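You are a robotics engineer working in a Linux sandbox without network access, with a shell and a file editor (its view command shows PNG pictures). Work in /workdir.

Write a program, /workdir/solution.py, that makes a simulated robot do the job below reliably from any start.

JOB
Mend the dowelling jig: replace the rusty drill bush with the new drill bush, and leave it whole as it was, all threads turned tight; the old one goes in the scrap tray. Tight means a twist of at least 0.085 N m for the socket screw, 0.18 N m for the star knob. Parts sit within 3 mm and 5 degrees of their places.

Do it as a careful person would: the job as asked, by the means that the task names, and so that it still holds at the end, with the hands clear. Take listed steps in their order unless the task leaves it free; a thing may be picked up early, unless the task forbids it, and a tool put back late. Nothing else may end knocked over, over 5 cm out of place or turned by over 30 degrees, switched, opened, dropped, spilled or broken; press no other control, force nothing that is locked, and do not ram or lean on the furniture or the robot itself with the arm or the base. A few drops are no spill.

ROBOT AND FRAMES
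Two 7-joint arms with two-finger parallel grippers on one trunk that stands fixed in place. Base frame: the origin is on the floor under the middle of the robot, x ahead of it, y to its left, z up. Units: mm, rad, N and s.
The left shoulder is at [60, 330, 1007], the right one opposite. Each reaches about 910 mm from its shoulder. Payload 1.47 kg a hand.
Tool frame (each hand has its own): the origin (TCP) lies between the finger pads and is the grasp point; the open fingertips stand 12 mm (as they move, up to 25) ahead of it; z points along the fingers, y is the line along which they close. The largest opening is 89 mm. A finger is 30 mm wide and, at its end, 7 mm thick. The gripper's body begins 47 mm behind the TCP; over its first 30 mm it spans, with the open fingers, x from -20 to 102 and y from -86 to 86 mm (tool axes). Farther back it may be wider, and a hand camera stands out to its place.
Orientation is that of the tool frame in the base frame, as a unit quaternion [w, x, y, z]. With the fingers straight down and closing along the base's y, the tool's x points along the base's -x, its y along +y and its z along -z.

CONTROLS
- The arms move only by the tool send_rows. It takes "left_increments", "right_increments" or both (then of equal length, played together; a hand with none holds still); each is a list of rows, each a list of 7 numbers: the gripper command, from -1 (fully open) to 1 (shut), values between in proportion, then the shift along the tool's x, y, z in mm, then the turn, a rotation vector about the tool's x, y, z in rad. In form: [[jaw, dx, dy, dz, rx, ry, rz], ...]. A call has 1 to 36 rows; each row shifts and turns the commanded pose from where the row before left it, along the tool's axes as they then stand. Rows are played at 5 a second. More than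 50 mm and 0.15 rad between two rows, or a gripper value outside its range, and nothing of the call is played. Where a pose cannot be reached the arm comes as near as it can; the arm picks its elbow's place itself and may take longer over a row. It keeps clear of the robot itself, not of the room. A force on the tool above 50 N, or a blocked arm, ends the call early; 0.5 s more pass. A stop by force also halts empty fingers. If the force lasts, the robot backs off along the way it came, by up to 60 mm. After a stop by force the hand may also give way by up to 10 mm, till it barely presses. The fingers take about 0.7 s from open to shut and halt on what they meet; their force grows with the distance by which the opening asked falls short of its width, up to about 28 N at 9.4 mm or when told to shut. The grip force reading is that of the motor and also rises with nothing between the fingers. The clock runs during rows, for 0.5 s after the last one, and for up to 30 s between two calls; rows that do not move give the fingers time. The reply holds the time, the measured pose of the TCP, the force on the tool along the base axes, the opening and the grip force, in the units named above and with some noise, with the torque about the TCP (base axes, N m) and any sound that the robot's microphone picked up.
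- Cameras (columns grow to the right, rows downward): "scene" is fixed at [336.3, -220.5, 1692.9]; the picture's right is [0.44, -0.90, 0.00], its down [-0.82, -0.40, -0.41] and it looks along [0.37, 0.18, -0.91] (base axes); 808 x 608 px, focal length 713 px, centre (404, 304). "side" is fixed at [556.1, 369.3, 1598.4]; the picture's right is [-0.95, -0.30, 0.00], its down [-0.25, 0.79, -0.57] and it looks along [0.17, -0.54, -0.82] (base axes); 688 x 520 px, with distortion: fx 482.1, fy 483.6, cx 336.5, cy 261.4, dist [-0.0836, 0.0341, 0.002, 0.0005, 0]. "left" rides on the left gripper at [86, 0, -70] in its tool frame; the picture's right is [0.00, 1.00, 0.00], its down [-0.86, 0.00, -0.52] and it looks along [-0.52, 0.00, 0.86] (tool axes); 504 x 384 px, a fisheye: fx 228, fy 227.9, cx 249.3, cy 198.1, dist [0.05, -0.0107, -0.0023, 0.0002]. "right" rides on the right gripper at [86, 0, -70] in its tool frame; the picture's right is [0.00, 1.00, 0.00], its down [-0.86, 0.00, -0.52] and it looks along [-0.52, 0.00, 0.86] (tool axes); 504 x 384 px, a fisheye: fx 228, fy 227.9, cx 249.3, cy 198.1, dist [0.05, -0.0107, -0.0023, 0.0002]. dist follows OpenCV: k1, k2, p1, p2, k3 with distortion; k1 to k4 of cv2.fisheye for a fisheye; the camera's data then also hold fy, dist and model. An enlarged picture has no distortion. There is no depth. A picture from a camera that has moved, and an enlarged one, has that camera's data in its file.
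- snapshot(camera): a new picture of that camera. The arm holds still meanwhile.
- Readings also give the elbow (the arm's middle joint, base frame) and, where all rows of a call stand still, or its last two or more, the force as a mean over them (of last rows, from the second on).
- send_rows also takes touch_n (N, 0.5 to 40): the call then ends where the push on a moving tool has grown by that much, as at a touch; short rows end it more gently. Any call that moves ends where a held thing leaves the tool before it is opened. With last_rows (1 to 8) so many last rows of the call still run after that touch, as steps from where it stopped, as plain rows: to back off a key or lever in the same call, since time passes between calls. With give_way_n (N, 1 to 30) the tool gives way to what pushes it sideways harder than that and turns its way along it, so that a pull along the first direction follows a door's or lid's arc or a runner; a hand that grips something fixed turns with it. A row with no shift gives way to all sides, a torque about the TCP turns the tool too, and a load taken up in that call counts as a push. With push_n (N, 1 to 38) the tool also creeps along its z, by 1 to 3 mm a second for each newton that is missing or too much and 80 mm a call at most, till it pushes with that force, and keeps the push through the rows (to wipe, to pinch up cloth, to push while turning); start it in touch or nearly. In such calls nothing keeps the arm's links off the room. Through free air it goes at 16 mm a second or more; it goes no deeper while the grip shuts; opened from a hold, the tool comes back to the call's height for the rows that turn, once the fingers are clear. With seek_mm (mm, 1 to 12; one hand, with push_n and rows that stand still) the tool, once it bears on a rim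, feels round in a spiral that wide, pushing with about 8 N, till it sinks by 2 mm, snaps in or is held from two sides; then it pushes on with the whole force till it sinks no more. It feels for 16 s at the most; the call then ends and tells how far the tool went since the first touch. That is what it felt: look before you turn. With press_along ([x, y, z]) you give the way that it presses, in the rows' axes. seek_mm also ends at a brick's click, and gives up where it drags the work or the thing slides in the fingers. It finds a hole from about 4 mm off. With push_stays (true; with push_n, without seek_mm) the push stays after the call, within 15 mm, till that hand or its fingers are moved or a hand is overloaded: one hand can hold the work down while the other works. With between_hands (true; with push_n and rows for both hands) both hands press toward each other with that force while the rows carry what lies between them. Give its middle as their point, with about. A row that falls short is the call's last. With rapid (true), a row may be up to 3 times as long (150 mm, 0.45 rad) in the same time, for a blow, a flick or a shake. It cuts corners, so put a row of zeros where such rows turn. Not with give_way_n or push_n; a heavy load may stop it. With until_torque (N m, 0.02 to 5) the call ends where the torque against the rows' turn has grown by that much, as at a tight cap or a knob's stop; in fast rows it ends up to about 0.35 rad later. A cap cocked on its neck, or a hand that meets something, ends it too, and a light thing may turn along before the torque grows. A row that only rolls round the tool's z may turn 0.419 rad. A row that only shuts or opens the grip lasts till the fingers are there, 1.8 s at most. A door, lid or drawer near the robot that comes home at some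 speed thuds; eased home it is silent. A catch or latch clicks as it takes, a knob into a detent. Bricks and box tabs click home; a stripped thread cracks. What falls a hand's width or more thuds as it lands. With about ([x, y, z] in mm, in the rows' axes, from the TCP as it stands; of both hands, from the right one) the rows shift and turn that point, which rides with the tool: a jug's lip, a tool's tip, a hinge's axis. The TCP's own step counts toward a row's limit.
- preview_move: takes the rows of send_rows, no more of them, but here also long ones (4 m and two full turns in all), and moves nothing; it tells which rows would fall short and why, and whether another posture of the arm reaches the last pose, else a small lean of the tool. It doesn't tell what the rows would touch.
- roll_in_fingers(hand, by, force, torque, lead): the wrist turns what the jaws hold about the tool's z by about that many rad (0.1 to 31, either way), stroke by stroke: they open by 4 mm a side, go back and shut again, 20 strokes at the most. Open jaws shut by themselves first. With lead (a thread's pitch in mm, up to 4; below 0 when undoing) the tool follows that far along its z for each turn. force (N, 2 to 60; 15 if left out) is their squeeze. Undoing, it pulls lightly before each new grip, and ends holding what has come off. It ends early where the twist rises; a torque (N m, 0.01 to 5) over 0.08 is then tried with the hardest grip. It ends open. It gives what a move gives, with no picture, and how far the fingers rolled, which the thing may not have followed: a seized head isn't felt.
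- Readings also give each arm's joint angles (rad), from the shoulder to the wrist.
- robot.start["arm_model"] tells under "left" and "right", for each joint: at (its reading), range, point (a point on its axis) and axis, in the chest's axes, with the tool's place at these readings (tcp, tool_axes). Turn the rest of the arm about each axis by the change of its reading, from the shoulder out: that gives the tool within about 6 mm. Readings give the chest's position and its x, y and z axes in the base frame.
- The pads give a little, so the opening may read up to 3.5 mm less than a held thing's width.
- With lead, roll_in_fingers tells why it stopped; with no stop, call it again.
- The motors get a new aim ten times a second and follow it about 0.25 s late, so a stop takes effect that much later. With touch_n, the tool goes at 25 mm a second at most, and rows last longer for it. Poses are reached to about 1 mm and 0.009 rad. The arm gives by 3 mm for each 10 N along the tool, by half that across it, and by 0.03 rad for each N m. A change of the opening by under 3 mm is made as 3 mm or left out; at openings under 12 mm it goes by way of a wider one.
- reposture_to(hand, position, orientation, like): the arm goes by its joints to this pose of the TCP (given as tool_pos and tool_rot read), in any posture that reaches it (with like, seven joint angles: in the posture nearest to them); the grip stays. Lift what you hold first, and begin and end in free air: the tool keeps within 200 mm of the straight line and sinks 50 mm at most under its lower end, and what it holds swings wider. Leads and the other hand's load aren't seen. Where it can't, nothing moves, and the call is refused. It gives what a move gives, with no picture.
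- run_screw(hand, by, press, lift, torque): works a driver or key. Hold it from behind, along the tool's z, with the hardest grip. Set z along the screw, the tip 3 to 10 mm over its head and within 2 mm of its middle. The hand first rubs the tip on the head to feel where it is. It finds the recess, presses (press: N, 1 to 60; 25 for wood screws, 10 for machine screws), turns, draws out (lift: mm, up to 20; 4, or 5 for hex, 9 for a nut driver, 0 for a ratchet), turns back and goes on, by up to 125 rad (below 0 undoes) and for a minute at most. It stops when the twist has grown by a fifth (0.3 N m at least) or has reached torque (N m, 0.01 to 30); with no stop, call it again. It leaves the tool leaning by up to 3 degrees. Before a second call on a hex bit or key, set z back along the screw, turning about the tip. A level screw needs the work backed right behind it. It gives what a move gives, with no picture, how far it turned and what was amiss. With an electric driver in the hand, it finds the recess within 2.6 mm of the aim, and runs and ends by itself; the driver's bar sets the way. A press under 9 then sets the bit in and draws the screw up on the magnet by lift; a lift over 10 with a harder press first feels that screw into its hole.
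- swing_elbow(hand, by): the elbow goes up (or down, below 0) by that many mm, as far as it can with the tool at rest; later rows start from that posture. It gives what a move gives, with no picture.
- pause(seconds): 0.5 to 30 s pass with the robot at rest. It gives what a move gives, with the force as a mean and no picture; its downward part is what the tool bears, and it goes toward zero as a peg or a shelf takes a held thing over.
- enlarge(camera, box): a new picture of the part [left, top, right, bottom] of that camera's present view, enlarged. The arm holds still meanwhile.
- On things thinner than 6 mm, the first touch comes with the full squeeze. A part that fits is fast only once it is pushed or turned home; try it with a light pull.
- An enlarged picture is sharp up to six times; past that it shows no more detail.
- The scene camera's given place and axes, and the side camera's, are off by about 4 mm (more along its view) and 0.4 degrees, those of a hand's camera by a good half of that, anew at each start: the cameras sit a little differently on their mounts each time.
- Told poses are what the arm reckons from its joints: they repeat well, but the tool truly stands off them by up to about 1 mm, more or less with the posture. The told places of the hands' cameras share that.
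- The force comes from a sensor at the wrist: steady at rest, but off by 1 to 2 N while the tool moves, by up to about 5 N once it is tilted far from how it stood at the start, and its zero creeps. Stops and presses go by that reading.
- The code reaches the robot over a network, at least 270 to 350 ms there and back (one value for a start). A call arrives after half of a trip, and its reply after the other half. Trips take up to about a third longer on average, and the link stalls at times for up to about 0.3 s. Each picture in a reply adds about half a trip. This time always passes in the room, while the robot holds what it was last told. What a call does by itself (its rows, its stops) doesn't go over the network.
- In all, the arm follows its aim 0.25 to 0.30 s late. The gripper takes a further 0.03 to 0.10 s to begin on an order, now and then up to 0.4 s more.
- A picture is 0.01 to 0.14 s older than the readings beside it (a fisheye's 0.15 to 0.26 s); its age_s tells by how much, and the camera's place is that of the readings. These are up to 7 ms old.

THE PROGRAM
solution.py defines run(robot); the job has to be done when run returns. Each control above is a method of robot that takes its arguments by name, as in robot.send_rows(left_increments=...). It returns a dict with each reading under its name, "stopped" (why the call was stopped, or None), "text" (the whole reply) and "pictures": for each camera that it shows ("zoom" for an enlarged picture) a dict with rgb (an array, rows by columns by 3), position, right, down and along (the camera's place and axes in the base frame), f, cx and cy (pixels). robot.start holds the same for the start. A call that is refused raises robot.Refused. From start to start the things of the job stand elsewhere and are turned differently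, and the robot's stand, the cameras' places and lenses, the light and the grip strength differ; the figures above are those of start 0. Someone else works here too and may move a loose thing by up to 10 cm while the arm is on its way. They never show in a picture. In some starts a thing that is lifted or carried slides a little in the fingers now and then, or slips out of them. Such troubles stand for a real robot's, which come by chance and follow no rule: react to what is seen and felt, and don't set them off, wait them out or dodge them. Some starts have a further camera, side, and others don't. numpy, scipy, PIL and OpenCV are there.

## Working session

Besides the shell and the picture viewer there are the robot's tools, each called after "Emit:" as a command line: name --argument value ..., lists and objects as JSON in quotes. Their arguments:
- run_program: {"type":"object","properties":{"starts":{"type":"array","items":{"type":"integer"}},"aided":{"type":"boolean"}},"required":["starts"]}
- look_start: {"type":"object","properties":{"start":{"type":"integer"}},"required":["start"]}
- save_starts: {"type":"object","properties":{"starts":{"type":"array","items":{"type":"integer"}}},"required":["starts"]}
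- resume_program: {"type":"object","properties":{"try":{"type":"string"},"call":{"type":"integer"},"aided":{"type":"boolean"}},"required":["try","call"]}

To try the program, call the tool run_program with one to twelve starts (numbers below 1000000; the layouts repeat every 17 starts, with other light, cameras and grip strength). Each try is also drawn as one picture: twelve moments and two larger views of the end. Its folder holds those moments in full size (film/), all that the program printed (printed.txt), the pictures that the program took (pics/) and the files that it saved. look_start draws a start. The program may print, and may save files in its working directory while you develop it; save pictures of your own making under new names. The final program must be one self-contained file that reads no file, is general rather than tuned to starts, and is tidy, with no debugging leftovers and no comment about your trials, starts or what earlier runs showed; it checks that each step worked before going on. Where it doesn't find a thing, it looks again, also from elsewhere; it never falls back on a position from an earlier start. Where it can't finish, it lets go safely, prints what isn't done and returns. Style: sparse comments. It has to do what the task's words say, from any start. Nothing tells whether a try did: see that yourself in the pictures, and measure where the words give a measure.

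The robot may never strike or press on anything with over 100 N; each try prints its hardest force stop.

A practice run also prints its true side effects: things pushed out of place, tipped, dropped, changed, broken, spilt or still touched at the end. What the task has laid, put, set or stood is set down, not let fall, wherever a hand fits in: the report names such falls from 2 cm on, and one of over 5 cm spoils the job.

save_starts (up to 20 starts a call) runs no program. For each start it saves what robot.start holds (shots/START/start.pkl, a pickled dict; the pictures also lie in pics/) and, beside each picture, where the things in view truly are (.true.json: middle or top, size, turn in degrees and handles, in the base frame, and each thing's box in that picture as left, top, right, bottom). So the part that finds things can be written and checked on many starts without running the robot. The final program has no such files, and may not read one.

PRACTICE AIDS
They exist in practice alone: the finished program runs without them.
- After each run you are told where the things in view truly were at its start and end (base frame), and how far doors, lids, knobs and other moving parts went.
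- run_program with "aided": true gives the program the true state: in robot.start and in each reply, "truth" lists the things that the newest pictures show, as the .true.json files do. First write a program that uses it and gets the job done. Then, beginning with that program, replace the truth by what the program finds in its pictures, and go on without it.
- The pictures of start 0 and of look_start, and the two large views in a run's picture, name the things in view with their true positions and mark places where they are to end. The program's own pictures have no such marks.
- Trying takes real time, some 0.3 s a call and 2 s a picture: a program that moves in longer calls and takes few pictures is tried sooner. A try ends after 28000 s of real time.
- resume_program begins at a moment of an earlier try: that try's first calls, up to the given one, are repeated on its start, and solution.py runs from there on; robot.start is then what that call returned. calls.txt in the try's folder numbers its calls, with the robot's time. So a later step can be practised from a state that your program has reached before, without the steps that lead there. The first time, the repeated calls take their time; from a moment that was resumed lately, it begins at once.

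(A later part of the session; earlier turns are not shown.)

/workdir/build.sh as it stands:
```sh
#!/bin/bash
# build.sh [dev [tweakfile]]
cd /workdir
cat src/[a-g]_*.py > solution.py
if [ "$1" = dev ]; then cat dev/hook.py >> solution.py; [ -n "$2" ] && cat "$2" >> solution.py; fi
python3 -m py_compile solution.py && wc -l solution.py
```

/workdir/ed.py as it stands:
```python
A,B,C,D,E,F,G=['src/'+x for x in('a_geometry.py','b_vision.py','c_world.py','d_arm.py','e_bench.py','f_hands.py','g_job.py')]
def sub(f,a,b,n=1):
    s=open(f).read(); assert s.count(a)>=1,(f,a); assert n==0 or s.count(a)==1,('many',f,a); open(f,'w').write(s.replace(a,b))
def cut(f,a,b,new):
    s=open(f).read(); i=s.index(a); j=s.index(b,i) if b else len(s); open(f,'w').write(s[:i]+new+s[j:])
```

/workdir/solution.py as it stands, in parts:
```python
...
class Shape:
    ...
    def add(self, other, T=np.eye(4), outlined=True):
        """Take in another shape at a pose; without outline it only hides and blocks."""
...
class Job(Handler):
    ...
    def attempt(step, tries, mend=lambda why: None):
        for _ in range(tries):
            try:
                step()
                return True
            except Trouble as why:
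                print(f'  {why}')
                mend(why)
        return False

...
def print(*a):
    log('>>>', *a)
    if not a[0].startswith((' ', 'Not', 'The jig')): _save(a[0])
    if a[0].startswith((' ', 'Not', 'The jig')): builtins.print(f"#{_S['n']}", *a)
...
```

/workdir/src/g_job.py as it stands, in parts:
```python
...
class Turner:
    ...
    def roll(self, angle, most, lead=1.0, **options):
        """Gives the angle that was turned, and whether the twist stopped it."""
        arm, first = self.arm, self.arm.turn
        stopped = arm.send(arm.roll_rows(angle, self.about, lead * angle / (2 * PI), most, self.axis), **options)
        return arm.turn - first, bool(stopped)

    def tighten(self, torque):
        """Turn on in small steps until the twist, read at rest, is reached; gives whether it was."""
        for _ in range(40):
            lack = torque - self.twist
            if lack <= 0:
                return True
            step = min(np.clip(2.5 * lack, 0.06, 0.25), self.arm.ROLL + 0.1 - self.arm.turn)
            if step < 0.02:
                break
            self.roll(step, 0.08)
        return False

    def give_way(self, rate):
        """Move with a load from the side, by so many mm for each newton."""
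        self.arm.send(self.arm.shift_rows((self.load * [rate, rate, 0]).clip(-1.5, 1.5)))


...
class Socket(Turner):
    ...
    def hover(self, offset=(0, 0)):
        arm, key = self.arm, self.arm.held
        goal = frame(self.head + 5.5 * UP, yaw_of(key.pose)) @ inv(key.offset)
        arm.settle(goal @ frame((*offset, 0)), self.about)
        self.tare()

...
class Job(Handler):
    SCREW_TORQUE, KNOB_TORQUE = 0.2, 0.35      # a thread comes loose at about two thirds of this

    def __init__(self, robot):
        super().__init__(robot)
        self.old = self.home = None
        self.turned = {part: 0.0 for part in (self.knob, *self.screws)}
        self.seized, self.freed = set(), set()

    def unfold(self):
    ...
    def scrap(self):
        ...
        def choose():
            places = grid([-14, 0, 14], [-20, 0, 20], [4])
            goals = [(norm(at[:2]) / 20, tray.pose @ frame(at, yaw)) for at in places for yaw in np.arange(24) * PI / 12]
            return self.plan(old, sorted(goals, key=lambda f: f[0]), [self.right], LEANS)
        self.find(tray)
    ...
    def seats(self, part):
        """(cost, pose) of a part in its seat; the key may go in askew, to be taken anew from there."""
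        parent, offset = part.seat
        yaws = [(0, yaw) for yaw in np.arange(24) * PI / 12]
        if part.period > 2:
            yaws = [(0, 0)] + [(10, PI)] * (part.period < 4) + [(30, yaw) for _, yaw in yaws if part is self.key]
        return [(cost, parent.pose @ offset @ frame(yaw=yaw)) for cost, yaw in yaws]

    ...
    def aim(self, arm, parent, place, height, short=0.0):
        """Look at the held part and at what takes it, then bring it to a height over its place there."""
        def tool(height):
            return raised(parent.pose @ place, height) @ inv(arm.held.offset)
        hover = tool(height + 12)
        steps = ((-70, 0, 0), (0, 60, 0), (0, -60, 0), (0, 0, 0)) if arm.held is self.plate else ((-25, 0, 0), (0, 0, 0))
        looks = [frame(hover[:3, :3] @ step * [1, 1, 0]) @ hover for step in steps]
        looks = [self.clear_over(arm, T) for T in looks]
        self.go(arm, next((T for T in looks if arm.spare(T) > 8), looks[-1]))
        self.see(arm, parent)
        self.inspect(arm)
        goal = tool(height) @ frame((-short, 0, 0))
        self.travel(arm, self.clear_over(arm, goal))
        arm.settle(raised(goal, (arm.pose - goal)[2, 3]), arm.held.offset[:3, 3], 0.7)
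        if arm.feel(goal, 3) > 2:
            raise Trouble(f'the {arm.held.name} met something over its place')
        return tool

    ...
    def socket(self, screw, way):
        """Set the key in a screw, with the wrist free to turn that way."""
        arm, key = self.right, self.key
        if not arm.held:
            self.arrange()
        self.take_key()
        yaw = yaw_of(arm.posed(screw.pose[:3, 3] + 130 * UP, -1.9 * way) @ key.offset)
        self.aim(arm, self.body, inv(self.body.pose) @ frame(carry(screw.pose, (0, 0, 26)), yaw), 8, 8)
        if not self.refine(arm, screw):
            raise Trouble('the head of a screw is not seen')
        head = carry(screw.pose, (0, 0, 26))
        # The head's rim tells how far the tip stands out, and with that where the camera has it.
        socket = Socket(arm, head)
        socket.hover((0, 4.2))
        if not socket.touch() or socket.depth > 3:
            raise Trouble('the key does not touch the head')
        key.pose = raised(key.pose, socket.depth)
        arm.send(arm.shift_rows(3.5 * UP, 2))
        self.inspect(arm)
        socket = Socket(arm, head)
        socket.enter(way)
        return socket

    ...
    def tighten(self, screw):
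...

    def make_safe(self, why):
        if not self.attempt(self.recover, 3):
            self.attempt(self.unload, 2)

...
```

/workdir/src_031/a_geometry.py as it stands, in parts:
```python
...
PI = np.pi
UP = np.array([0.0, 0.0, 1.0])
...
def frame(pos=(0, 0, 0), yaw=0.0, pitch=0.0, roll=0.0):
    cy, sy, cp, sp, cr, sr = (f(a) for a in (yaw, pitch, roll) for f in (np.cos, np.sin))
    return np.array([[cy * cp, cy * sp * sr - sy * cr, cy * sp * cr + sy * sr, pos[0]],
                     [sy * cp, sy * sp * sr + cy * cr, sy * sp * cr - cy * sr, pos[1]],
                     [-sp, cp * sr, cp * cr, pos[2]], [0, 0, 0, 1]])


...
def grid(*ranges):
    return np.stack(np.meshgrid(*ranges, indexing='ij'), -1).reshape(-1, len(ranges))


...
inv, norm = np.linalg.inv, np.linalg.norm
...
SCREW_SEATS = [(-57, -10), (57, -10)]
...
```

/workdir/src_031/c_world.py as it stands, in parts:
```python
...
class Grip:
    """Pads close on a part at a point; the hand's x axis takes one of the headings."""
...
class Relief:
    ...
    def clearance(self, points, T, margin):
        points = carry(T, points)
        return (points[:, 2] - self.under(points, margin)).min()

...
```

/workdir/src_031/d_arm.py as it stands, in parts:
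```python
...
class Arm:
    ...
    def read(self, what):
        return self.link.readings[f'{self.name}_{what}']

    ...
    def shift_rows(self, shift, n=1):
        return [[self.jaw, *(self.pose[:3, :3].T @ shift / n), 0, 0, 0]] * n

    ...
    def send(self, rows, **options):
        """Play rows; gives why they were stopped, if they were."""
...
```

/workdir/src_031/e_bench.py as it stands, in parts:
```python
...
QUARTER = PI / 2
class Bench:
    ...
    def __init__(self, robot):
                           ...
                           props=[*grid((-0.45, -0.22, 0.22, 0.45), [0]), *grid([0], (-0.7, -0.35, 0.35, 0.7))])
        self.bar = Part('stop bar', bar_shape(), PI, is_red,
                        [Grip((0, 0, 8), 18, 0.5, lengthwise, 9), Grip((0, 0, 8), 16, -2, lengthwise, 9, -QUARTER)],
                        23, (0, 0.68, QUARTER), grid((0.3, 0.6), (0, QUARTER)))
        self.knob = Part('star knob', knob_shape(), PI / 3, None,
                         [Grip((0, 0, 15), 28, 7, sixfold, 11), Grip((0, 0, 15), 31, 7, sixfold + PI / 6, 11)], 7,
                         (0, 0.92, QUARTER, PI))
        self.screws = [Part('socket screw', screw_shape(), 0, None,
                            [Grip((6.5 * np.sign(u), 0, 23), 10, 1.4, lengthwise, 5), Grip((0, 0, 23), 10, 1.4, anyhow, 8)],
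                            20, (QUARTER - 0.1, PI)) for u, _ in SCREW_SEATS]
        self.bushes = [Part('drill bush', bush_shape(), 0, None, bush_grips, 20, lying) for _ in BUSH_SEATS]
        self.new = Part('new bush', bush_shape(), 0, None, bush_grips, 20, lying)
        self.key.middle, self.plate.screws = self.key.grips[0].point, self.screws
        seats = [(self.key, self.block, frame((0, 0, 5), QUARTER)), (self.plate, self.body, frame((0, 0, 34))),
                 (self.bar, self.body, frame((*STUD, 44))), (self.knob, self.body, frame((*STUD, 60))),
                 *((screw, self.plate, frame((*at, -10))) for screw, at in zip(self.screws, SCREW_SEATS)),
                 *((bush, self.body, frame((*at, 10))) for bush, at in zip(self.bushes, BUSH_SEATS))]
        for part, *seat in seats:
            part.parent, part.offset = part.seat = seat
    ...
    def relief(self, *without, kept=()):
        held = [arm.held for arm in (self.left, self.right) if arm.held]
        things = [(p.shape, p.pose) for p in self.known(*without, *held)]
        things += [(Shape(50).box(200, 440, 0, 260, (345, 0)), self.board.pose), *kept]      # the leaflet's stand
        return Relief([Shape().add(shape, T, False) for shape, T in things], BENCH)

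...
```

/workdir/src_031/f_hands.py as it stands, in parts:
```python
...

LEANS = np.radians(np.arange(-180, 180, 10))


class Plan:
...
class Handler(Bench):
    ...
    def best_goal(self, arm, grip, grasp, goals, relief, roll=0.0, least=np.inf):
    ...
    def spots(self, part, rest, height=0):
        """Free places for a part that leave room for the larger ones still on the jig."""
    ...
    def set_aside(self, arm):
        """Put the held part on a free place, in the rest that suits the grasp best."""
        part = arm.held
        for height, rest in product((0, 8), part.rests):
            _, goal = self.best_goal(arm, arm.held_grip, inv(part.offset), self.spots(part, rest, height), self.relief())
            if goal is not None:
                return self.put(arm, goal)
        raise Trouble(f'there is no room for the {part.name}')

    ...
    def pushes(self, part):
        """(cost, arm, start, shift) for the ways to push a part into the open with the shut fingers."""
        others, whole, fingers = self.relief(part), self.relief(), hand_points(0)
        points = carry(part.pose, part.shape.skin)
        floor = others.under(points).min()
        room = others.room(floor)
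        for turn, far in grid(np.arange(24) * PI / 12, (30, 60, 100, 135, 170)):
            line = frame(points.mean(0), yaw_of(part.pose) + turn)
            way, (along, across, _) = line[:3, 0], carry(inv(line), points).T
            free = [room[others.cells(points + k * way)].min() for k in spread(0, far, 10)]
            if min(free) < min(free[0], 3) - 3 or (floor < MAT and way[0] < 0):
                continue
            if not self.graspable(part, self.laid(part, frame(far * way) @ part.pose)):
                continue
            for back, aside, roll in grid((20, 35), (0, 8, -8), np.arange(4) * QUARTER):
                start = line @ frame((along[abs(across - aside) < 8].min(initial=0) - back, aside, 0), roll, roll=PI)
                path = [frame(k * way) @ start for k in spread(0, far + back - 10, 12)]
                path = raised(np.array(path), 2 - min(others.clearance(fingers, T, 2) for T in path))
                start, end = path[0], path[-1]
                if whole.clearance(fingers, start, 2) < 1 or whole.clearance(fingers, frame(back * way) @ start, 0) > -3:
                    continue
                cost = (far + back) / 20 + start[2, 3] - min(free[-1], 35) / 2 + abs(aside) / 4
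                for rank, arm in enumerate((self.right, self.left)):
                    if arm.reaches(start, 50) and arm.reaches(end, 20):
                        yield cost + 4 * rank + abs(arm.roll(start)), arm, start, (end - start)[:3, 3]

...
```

```bash
cd /workdir && cat > /tmp/e2.py <<'E'
exec(open('ed.py').read())
cut(G,"    def tighten(self, torque):","    def give_way",'''    def tighten(self, torque):
        """Turn on in steps until the twist, read at rest, is reached; gives whether it was, or nearly."""
        end, near = self.arm.ROLL + 0.1, False
        for _ in range(40):
            lack = torque - self.twist
            if lack < 0.3 * torque:     # should the jig turn along from here on, it must not go far
                end, near = min(end, self.arm.turn + 0.6), True
            step = min(np.clip(2.5 * lack, 0.06, 0.25), end - self.arm.turn)
            if lack <= 0 or step < 0.03:
                break
            self.roll(step, 0.08)
        return near

''')
sub(G,"arm.send(arm.shift_rows(3.5 * UP, 2))","arm.send(arm.shift_rows(5.5 * UP, 2))")
E
python3 /tmp/e2.py; cat src/b_vision.py src/c_world.py
```

```text
# ---------------------------------------------------------------- seeing

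FREE = np.eye(6)        # ways to move: shift x, y, z, then turn x, y, z
SHIFT, FLAT, LEVEL = (FREE[:, ways] for ways in ([0, 1], [0, 1, 5], [0, 1, 2, 5]))


def pixels_of(picture, points):
    """Where points show in a camera's whole, distorted picture."""
    x, y, z = ((points - picture['position']) @ picture[k] for k in ('right', 'down', 'along'))
    r, k = np.hypot(x, y) + 1e-9, picture.get('dist', [0] * 4)
    if picture.get('model') == 'fisheye':
        t = np.arctan2(r, z)
        scale = t * np.polyval([*k[3::-1], 1], t * t) / r
    else:
        z = np.maximum(z, 1.0)
        scale = np.polyval([k[1], k[0], 1], np.minimum(r / z, 1.0) ** 2) / z
    return [picture['cx'], picture['cy']] + picture['f'] * np.column_stack([scale * x, scale * y])


def camera_pose(picture):
    T = axes(*(picture[k] for k in ('right', 'down', 'along', 'position')))
    T[:3, :3] = Rotation.from_matrix(T[:3, :3]).as_matrix()
    return T


class View:
    """An enlarged picture, its camera's pose and what hides parts of it."""

    def __init__(self, picture, pose, cover=None):
        self.rgb, self.pose, self.cover = picture['rgb'], pose, cover
        self.f, self.centre = picture['f'], np.array([picture['cx'], picture['cy']])
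        self.size = np.array(self.rgb.shape[1::-1])
        self.tone = np.log(self.rgb.astype(np.float32) + 25)
        self._slopes, self._maps = {}, {}

    @property
    def eye(self):
        return self.pose[:3, 3]

    def project(self, points):
        local = (points - self.eye) @ self.pose[:3, :3]
        depth = np.maximum(local[..., 2:], 1.0)
        return self.centre + self.f * local[..., :2] / depth, depth[..., 0] / self.f

    def inside(self, pixels):
        return ((pixels > 3) & (pixels < self.size - 4)).all(-1)

    def slopes(self, blur):
        blur = 2 ** (round(2 * np.log2(np.clip(blur, 1, 6))) / 2)
        if blur not in self._slopes:
            smooth = cv2.GaussianBlur(self.tone, (0, 0), blur) * blur / 8
            self._slopes[blur] = [cv2.Sobel(smooth, cv2.CV_32F, *d) for d in ((1, 0), (0, 1))]
        return self._slopes[blur]

    def samples(self, shape, T, most=None):
        """Visible edge points, their pixels and normals, and the mm that a pixel spans there."""
        points, tangents = shape.outline(T, self.eye, self.cover, most)
        pixels, scale = self.project(points)
        way = (self.project(points + 0.1 * tangents)[0] - pixels) * scale[:, None]
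        keep = self.inside(pixels) & (norm(way, axis=1) > 0.02)
        return points[keep], pixels[keep], unit(way[keep]) @ [[0, 1], [-1, 0]], scale[keep]

    def offsets(self, shape, T, reach):
        """For each visible edge point: the way (base frame) and distance to the picture's edge."""
        points, pixels, normals, scale = self.samples(shape, T)
        if len(points) < 8:
            return points, points, scale * 0, scale * 0
        steps = np.linspace(-1, 1, 21)
        span = np.maximum(reach / scale, 2.5)
        probe = (pixels[:, None] + (span[:, None] * steps)[..., None] * normals[:, None]).astype(np.float32)
        gx, gy = (cv2.remap(g, probe, None, cv2.INTER_LINEAR) for g in self.slopes(np.median(span) / 7))
        nx, ny = normals.T[:, :, None, None]
        power = norm(gx * nx + gy * ny, axis=2) - norm(gy * nx - gx * ny, axis=2)
        before, mid, after = power[:, :-2], power[:, 1:-1], power[:, 2:]
        merit = np.sqrt(np.maximum(mid, 0)) * np.exp(-1.2 * steps[1:-1] ** 2) * (mid >= np.maximum(before, after))
        row, best = np.arange(len(points)), merit.argmax(1)
        before, mid, after = before[row, best], mid[row, best], after[row, best]
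        fine = np.clip((after - before) / (2 * (2 * mid - before - after) + 1e-9), -0.5, 0.5)
        distance = (steps[best + 1] + 0.1 * fine) * span * scale
        weight = np.clip((mid - 0.007) / 0.028, 0, 1) * (merit[row, best] > 0)
        ways = np.column_stack([normals, -((pixels - self.centre) * normals).sum(1) / self.f])
        return points, ways @ self.pose[:3, :3].T, distance, weight

    def score(self, shape, T):
        """The share of the visible outline that the picture bears out."""
        slack = 0.35 + self.project(T[:3, 3])[1]
        points, _, distance, weight = self.offsets(shape, T, 2 * slack)
        return (np.sqrt(weight) * (abs(distance) < slack)).sum() / max(len(points), 25, len(shape.edges) / 5)

    def edge_maps(self, slack):
        """Edge strength in eight directions, widened by so many pixels."""
        slack = max(1, int(round(slack)))
        if slack not in self._maps:
            gx, gy = self.slopes(slack / 3)
            maps = []
            for t in np.arange(8) * PI / 8:
                c, s = np.cos(t), np.sin(t)
                power = norm(gx * c + gy * s, axis=2) - 2 * norm(gy * c - gx * s, axis=2)
                power = np.sqrt(np.clip((power - 0.01) / 0.08, 0, 1)).astype(np.float32)
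                power = cv2.dilate(power, np.ones((2 * slack - 1,) * 2, np.uint8))
                maps.append(cv2.GaussianBlur(power, (0, 0), slack / 2))
            self._maps[slack] = np.pad(np.stack(maps)[:, 1:-1, 1:-1], ((0, 0), (1, 1), (1, 1)))
        return self._maps[slack]

    def sweep(self, shape, poses, radius, step):
        """Slide each pose over a level square; give (merit, best pose) for each, best first."""
        span = spread(-radius, radius, step)
        shifts, found = grid(span, span, [0.0]), []
        maps = self.edge_maps(0.7 * step / self.project(poses[0][:3, 3])[1])
        for T in poses:
            points, _, normals, _ = self.samples(shape, T, 220)
            if len(points) < 12:
                continue
            bins = np.rint(np.arctan2(normals[:, 1], normals[:, 0]) * 8 / PI).astype(int) % 8
            pixels = np.clip(np.rint(self.project(points + shifts[:, None])[0]), 0, self.size - 1).astype(int)
            merit = maps[bins, pixels[..., 1], pixels[..., 0]].sum(1) / max(len(points), 25, min(len(shape.edges) / 5, 44))
            found.append((merit.max(), frame(shifts[merit.argmax()]) @ T))
        return sorted(found, key=lambda f: -f[0])

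    def colour_share(self, shape, T, test):
        """The share of the shape's visible area that passes a colour test."""
        points = carry(T, shape.skin + 0.15 * (shape.skin.mean(0) - shape.skin))
        pixels = self.project(points)[0]
        keep = self.inside(pixels)
        if self.cover is not None:
            keep &= ~self.cover.hides(points, self.eye)
        if keep.sum() < 5:
            return 0.0
        u, v = pixels[keep].astype(int).T
        return test(*self.rgb[v, u].T.astype(float)).mean()


def distinct(rated, shape, most):
    """The (rating, pose) pairs, best first, with only so many at one place."""
    kept, middle = [], shape.skin.mean(0)
    for rating, T in sorted(rated, key=lambda f: -f[0]):
        if sum(norm(carry(T, middle) - carry(F, middle)) < 18 for _, F in kept) < most:
            kept.append((rating, T))
    return kept


def robust(distance, weight, reach):
    return np.sqrt(weight) * np.clip(1 - (distance / reach) ** 2, 0, 1)


def fit(views, shape, T, ways=FLAT, reach=2.5, about=None, stiffness=0.3):
    """Move a shape in the given ways until its outline lies on the pictures' edges."""
    for span in np.geomspace(reach, 0.6, 6):
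        centre = T[:3, 3] if about is None else carry(T, about)
        A, b = [np.diag([1, 1, 1, 20, 20, 20]) * stiffness], [np.zeros(6)]
        for view in views:
            points, normals, distance, weight = view.offsets(shape, T, span)
            w = robust(distance, weight, max(span, 2.5 * view.project(centre)[1]))
            A.append(np.hstack([normals, np.cross(points - centre, normals)]) * w[:, None])
            b.append(distance * w)
        step = ways @ np.linalg.lstsq(np.vstack(A) @ ways, np.concatenate(b), rcond=None)[0]
        T = twist(step[:3], step[3:], centre) @ T
    return T


def calibrate(views, tools, shape, poses):
    """From one still shape, found in each of several hand pictures: its pose and the camera seat's error."""
    told = [inv(tool) @ view.pose for view, tool in zip(views, tools)]
    A = np.vstack([np.hstack([np.eye(2), -tool[:2, :2]]) for tool in tools])
    x, y, *shift = np.linalg.lstsq(A, np.concatenate([T[:2, 3] for T in poses]), rcond=None)[0]
    T = frame((x, y, np.mean([T[2, 3] for T in poses])), yaw_of(poses[0]))
    error = np.array([*shift, 0, 0, 0, 0])
    prior = np.diag([0.3, 0.3, 100, 300, 300, 300])
    for span in np.geomspace(2.0, 0.6, 7):
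        A, b = [np.hstack([np.zeros((6, 4)), prior])], [-prior @ error]
        for view, tool, seat in zip(views, tools, told):
            view.pose = tool @ twist(error[:3], error[3:], seat[:3, 3]) @ seat
            points, normals, distance, weight = view.offsets(shape, T, span)
            w, R = robust(distance, weight, max(span, 1.0)), tool[:3, :3]
            thing = np.hstack([normals, np.cross(points - T[:3, 3], normals)]) @ LEVEL
            camera = np.hstack([normals @ R, np.cross(points - view.eye, normals) @ R])
            A.append(np.hstack([thing, -camera]) * w[:, None])
            b.append(distance * w)
        step = np.linalg.lstsq(np.vstack(A), np.concatenate(b), rcond=None)[0]
        T = twist(step[:3], step[3] * UP, T[:3, 3]) @ T
        error += step[4:]
    return T, twist(error[:3], error[3:], told[0][:3, 3])


# ---------------------------------------------------------------- things

def is_blue(r, g, b):
    return (b > 1.5 * r + 8) & (b > 1.1 * g)


def is_red(r, g, b):
    return (r > 1.45 * g + 8) & (r > 1.45 * b)


def is_painted(r, g, b):
    return is_blue(r, g, b) | is_red(r, g, b)


def is_brown(r, g, b):
    return (r > 1.2 * g + 4) & (r > 1.3 * b + 4)


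def is_yellow(r, g, b):
    return (g > 1.9 * b + 10) & (r > 0.9 * g) & (r < 1.35 * g)


class Grip:
    """Pads close on a part at a point; the hand's x axis takes one of the headings."""

    def __init__(self, point, width, depth, headings, gap=12, roll=0.0):
        self.point, self.width, self.depth = np.array(point, float), width, depth
        self.base = frame(point, roll=roll)
        self.headings, self.opening = headings, min(width + gap, 89)

    def tool(self, heading, lean=0.0, depth=None, aside=0.0):
        """The tool's pose in the part's frame."""
        ahead = tip_ahead(self.width) - (self.depth if depth is None else depth)
        return self.base @ frame(yaw=heading, roll=PI) @ frame(pitch=lean) @ frame((aside, 0, -ahead))

    def spans(self, shape, tool):
        """Whether nothing wider than the grip comes between the pads."""
        x, y, z = carry(inv(tool), shape.skin).T
        return (abs(y[(abs(x) < 16) & (z < tip_ahead(self.width) + 1)]) < self.width / 2 + 1).all()


class Part:
    """A thing whose pose is kept in its parent's frame: another part, a hand, or none."""

    def __init__(self, name, shape, period=0.0, colour=None, grips=(), travel=0.0, rests=(0,), props=()):
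        self.name, self.shape, self.period, self.colour, self.grips = name, shape, period, colour, grips
        self.travel = travel                                        # how far it slides into or out of its seat
        self.rests = [frame(roll=roll) for roll in rests]           # how it can lie on a level floor
        self.props = [frame(pitch=p, roll=r) for p, r in props]     # how it may lean on something
        self.middle = (shape.skin.min(0) + shape.skin.max(0)) / 2
        self.parent, self.offset, self.seat = None, None, None
        self.lost = self.undone = False

    @property
    def pose(self):
        return self.offset if self.parent is None else self.parent.pose @ self.offset

    @pose.setter
    def pose(self, T):
        self.offset = T if self.parent is None else inv(self.parent.pose) @ T

    def attach(self, parent, T=None):
        T = self.pose if T is None else T
        self.parent = parent
        self.pose = T

    @property
    def seated(self):
        return self.seat is not None and self.parent is self.seat[0]

    def at_home(self, short=0.0):
        """Whether it lies straight in its seat, and no more than so much short of the bottom."""
        if not self.seated:
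            return False
        off = inv(self.seat[1]) @ self.offset
        proud = (carry(off, self.shape.skin) - self.shape.skin)[:, 2].max()
        return proud < short + 4 and (self.period < 2 or abs(wrap(yaw_of(off), self.period)) < 0.2)

    def caught(self):
        """Whether it stands anywhere along the way into its seat."""
        if self.seat is None:
            return False
        off = inv(self.seat[0].pose @ self.seat[1]) @ self.pose
        ends = carry(off, [(0, 0, 0), (0, 0, self.travel - off[2, 3])])
        return -4 < off[2, 3] < self.travel + 2 and tilt_of(off) < 0.35 and norm(ends[:, :2], axis=1).min() < 3.5

    def rides_on(self, other):
        return self is other or (isinstance(self.parent, Part) and self.parent.rides_on(other))

    def resting(self, rest, xy, yaw, floor):
        """The pose that lies in this rest on a level floor, its middle over xy."""
        T = frame(yaw=yaw) @ rest
        return frame((*(xy - carry(T, self.middle)[:2]), floor - carry(T, self.shape.skin)[:, 2].min())) @ T

    def postures(self, step, floors, bottom=None):
        """(rest, yaw, floor) for all the ways to lie on the floors, or to lean with one end on a bottom."""
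        propped = product(self.props, [bottom], [1.5 * step]) if bottom else ()
        for rest, floor, step in [*product(self.rests, floors, [step]), *propped]:
            period = self.period if abs(rest[2, 2]) > 0.999 else 2 * PI
            for yaw in spread(0, period, step)[:-1] if period else [0]:
                yield rest, yaw, floor


class Plate(Part):
    """Undone screws hang in the plate, or stand on whatever is under it."""
    screws = ()

    def attach(self, parent, T=None):
        super().attach(parent, T)
        for screw in self.screws:
            if screw.seated and screw.undone:
                screw.offset = raised(screw.seat[1], THREAD if self.seated else 10 * (parent is None))


class Relief:
    """The height of whatever stands on the bench, in 1 mm cells."""
    CORNER, CELLS = np.array([300, -900]), (900, 1800)

    def __init__(self, shapes, bench):
        self.height, self.grown = np.full(self.CELLS, bench, np.float32), {}
        solids = [corners for shape in shapes for _, corners, _, _ in shape.solids]
        for corners in sorted(solids, key=lambda c: c[:, 2].max()):
            hull = cv2.convexHull(np.rint(16 * (corners[:, :2] - self.CORNER)[:, ::-1]).astype(np.int32))
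            cv2.fillConvexPoly(self.height, hull, float(corners[:, 2].max()), cv2.LINE_8, 4)

    def cells(self, points):
        return tuple(np.clip(np.rint(points[..., :2] - self.CORNER), 0, np.subtract(self.CELLS, 1)).astype(int).T)

    def under(self, points, margin=0):
        if margin not in self.grown:
            disc = cv2.getStructuringElement(cv2.MORPH_ELLIPSE, (2 * margin + 1,) * 2)
            self.grown[margin] = cv2.dilate(self.height, disc)
        return self.grown[margin][self.cells(points)]

    def clearance(self, points, T, margin):
        points = carry(T, points)
        return (points[:, 2] - self.under(points, margin)).min()

    def buried(self, points, floor):
        """The share of the points that lie within things higher than a floor."""
        under = self.under(points)
        return ((under > floor) & (points[:, 2] < under - 3)).mean()

    def room(self, floor):
        """For each cell, the signed distance to the nearest thing; the floor's own edge may come nearer."""
        free = self.height < floor + 2
        outside, inside, edge = (cv2.distanceTransform(cells.astype(np.uint8), cv2.DIST_L2, 5)
                                 for cells in (free, ~free, self.height > floor - 2))
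        return np.minimum(outside - inside, np.where(edge > 6, edge + 14, edge - 7))
```

```bash
cd /workdir && cat > /tmp/e3.py <<'E'
exec(open('ed.py').read())
sub(G,"# a thread comes loose at about two thirds of this","# about twice what counts as tight")
sub(G,"            except Trouble as why:\n                print","            except (Trouble, ValueError, IndexError) as why:\n                print")
E
python3 /tmp/e3.py; ./build.sh; awk 'length>120{print FILENAME": "FNR": "length}' src/*.py; python3 -m pyflakes solution.py 2>&1 | head; python3 - <<'E'
import re,ast
s=open('/workdir/solution.py').read(); t=ast.parse(s)
names=set()
for n in ast.walk(t):
    if isinstance(n,(ast.FunctionDef,ast.ClassDef)): names.add(n.name)
    if isinstance(n,ast.Attribute) and isinstance(n.ctx,ast.Store): names.add(n.attr)
    if isinstance(n,ast.Name) and isinstance(n.ctx,ast.Store): names.add(n.id)
    if isinstance(n,ast.arg): names.add(n.arg)
print([n for n in names if len(re.findall(r'\b'+n+r'\b',s))<2])
for f in ast.walk(t):
    if isinstance(f,ast.FunctionDef):
        st={n.id for n in ast.walk(f) if isinstance(n,ast.Name) and isinstance(n.ctx,ast.Store)}|{a.arg for a in f.args.args}
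        ld={n.id for n in ast.walk(f) if isinstance(n,ast.Name) and isinstance(n.ctx,ast.Load)}
        u=st-ld-{'_','self'}
        if u: print(f.name,u)
E
grep -n "#" solution.py | grep -v "# -----"
```

```text
2300 solution.py
src/b_vision.py: 118: 123
src/e_bench.py: 43: 124
src/f_hands.py: 418: 121
src/f_hands.py: 480: 121
src/g_job.py: 388: 121
src/g_job.py: 429: 121
python3.13: No module named pyflakes
[]
make_safe {'why'}
178:THREAD = 5.0        # a free screw stands this much over a tight one
280:FREE = np.eye(6)        # ways to move: shift x, y, z, then turn x, y, z
508:        self.travel = travel                                        # how far it slides into or out of its seat
509:        self.rests = [frame(roll=roll) for roll in rests]           # how it can lie on a level floor
510:        self.props = [frame(pitch=p, roll=r) for p, r in props]     # how it may lean on something
657:    WRIST, CRANK, LENGTH = 247, 76, 648     # TCP to wrist, the wrist's offset, wrist to shoulder at most
658:    ROLL = 2.8                              # usable travel of the last joint, either way
872:SURE = 0.6          # share of an outline that must be seen to believe a pose
945:        things += [(Shape(50).box(200, 440, 0, 260, (345, 0)), self.board.pose), *kept]      # the leaflet's stand
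1063:    SAFE = MAT + 120    # an empty hand travels above this
1067:        self.snags = []     # grasp poses that the fingers failed to reach
1154:        if part is self.plate and part.seated:       # loose, it may tip over the edges of the bushes' collars
1366:            cost += 8 * (norm(T[:2, 2]) + outward @ T[:2, 2])       # a lying part points its top at the hand
1596:            if lack < 0.3 * torque:     # should the jig turn along from here on, it must not go far
1616:        # An off-centre grip keeps the fingers clear of the next bush over this much roll.
1663:    PLAY = 0.26         # of the key in the socket, in rad
1731:    SCREW_TORQUE, KNOB_TORQUE = 0.2, 0.35      # about twice what counts as tight
2119:                goal = self.bring(key, LEANS[LEANS < 0.01])     # its tip is to be on the camera's side
2139:        # The head's rim tells how far the tip stands out, and with that where the camera has it.
2154:        socket.arm.press(12)        # or the jig would turn along
2200:                arm.press(14)       # or the jig would turn along
```

```bash
cd /workdir && cat > /tmp/e4.py <<'E'
exec(open('ed.py').read())
sub(B,"""            merit = maps[bins, pixels[..., 1], pixels[..., 0]].sum(1) / max(len(points), 25, min(len(shape.edges) / 5, 44))
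""","""            merit = maps[bins, pixels[..., 1], pixels[..., 0]].sum(1) / max(len(points), fewest)
""")
sub(B,"""        shifts, found = grid(span, span, [0.0]), []
""","""        shifts, fewest, found = grid(span, span, [0.0]), np.clip(len(shape.edges) / 5, 25, 44), []
""")
sub(E,"""                            [Grip((6.5 * np.sign(u), 0, 23), 10, 1.4, lengthwise, 5), Grip((0, 0, 23), 10, 1.4, anyhow, 8)],
                            20, (QUARTER - 0.1, PI)) for u, _ in SCREW_SEATS]""","""                            [Grip((6.5 * np.sign(u), 0, 23), 10, 1.4, lengthwise, 5),
                             Grip((0, 0, 23), 10, 1.4, anyhow, 8)],
                            20, (QUARTER - 0.1, PI)) for u, _ in SCREW_SEATS]""")
sub(F,"""            _, goal = self.best_goal(arm, arm.held_grip, inv(part.offset), self.spots(part, rest, height), self.relief())
""","""            spots = self.spots(part, rest, height)
            _, goal = self.best_goal(arm, arm.held_grip, inv(part.offset), spots, self.relief())
""")
sub(F,"""                start, end = path[0], path[-1]
                if whole.clearance(fingers, start, 2) < 1 or whole.clearance(fingers, frame(back * way) @ start, 0) > -3:
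""","""                start, end, meeting = path[0], path[-1], frame(back * way) @ path[0]
                if whole.clearance(fingers, start, 2) < 1 or whole.clearance(fingers, meeting, 0) > -3:
""")
sub(G,"""            places = grid([-14, 0, 14], [-20, 0, 20], [4])
            goals = [(norm(at[:2]) / 20, tray.pose @ frame(at, yaw)) for at in places for yaw in np.arange(24) * PI / 12]
""","""            places = grid([-14, 0, 14], [-20, 0, 20], [4])
            goals = [(norm(at[:2]) / 20, tray.pose @ frame(at, yaw)) for at in places for yaw in YAWS]
""")
sub(G,"yaws = [(0, yaw) for yaw in np.arange(24) * PI / 12]","yaws = [(0, yaw) for yaw in YAWS]")
sub(F,"grid(np.arange(24) * PI / 12, (30,","grid(YAWS, (30,")
sub(F,"LEANS = np.radians(np.arange(-180, 180, 10))\n","LEANS = np.radians(np.arange(-180, 180, 10))\nYAWS = np.radians(np.arange(0, 360, 15))\n")
sub(G,"""        steps = ((-70, 0, 0), (0, 60, 0), (0, -60, 0), (0, 0, 0)) if arm.held is self.plate else ((-25, 0, 0), (0, 0, 0))
        looks = [frame(hover[:3, :3] @ step * [1, 1, 0]) @ hover for step in steps]
""","""        steps = [(-70, 0, 0), (0, 60, 0), (0, -60, 0)] if arm.held is self.plate else [(-25, 0, 0)]
        looks = [frame(hover[:3, :3] @ step * [1, 1, 0]) @ hover for step in steps] + [hover]
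""")
sub(G,"def make_safe(self, why):","def make_safe(self, _):")
E
python3 /tmp/e4.py; awk 'length>120{print FILENAME": "FNR": "length}' src/*.py; ./build.sh dev
```

```text
2446 solution.py
```

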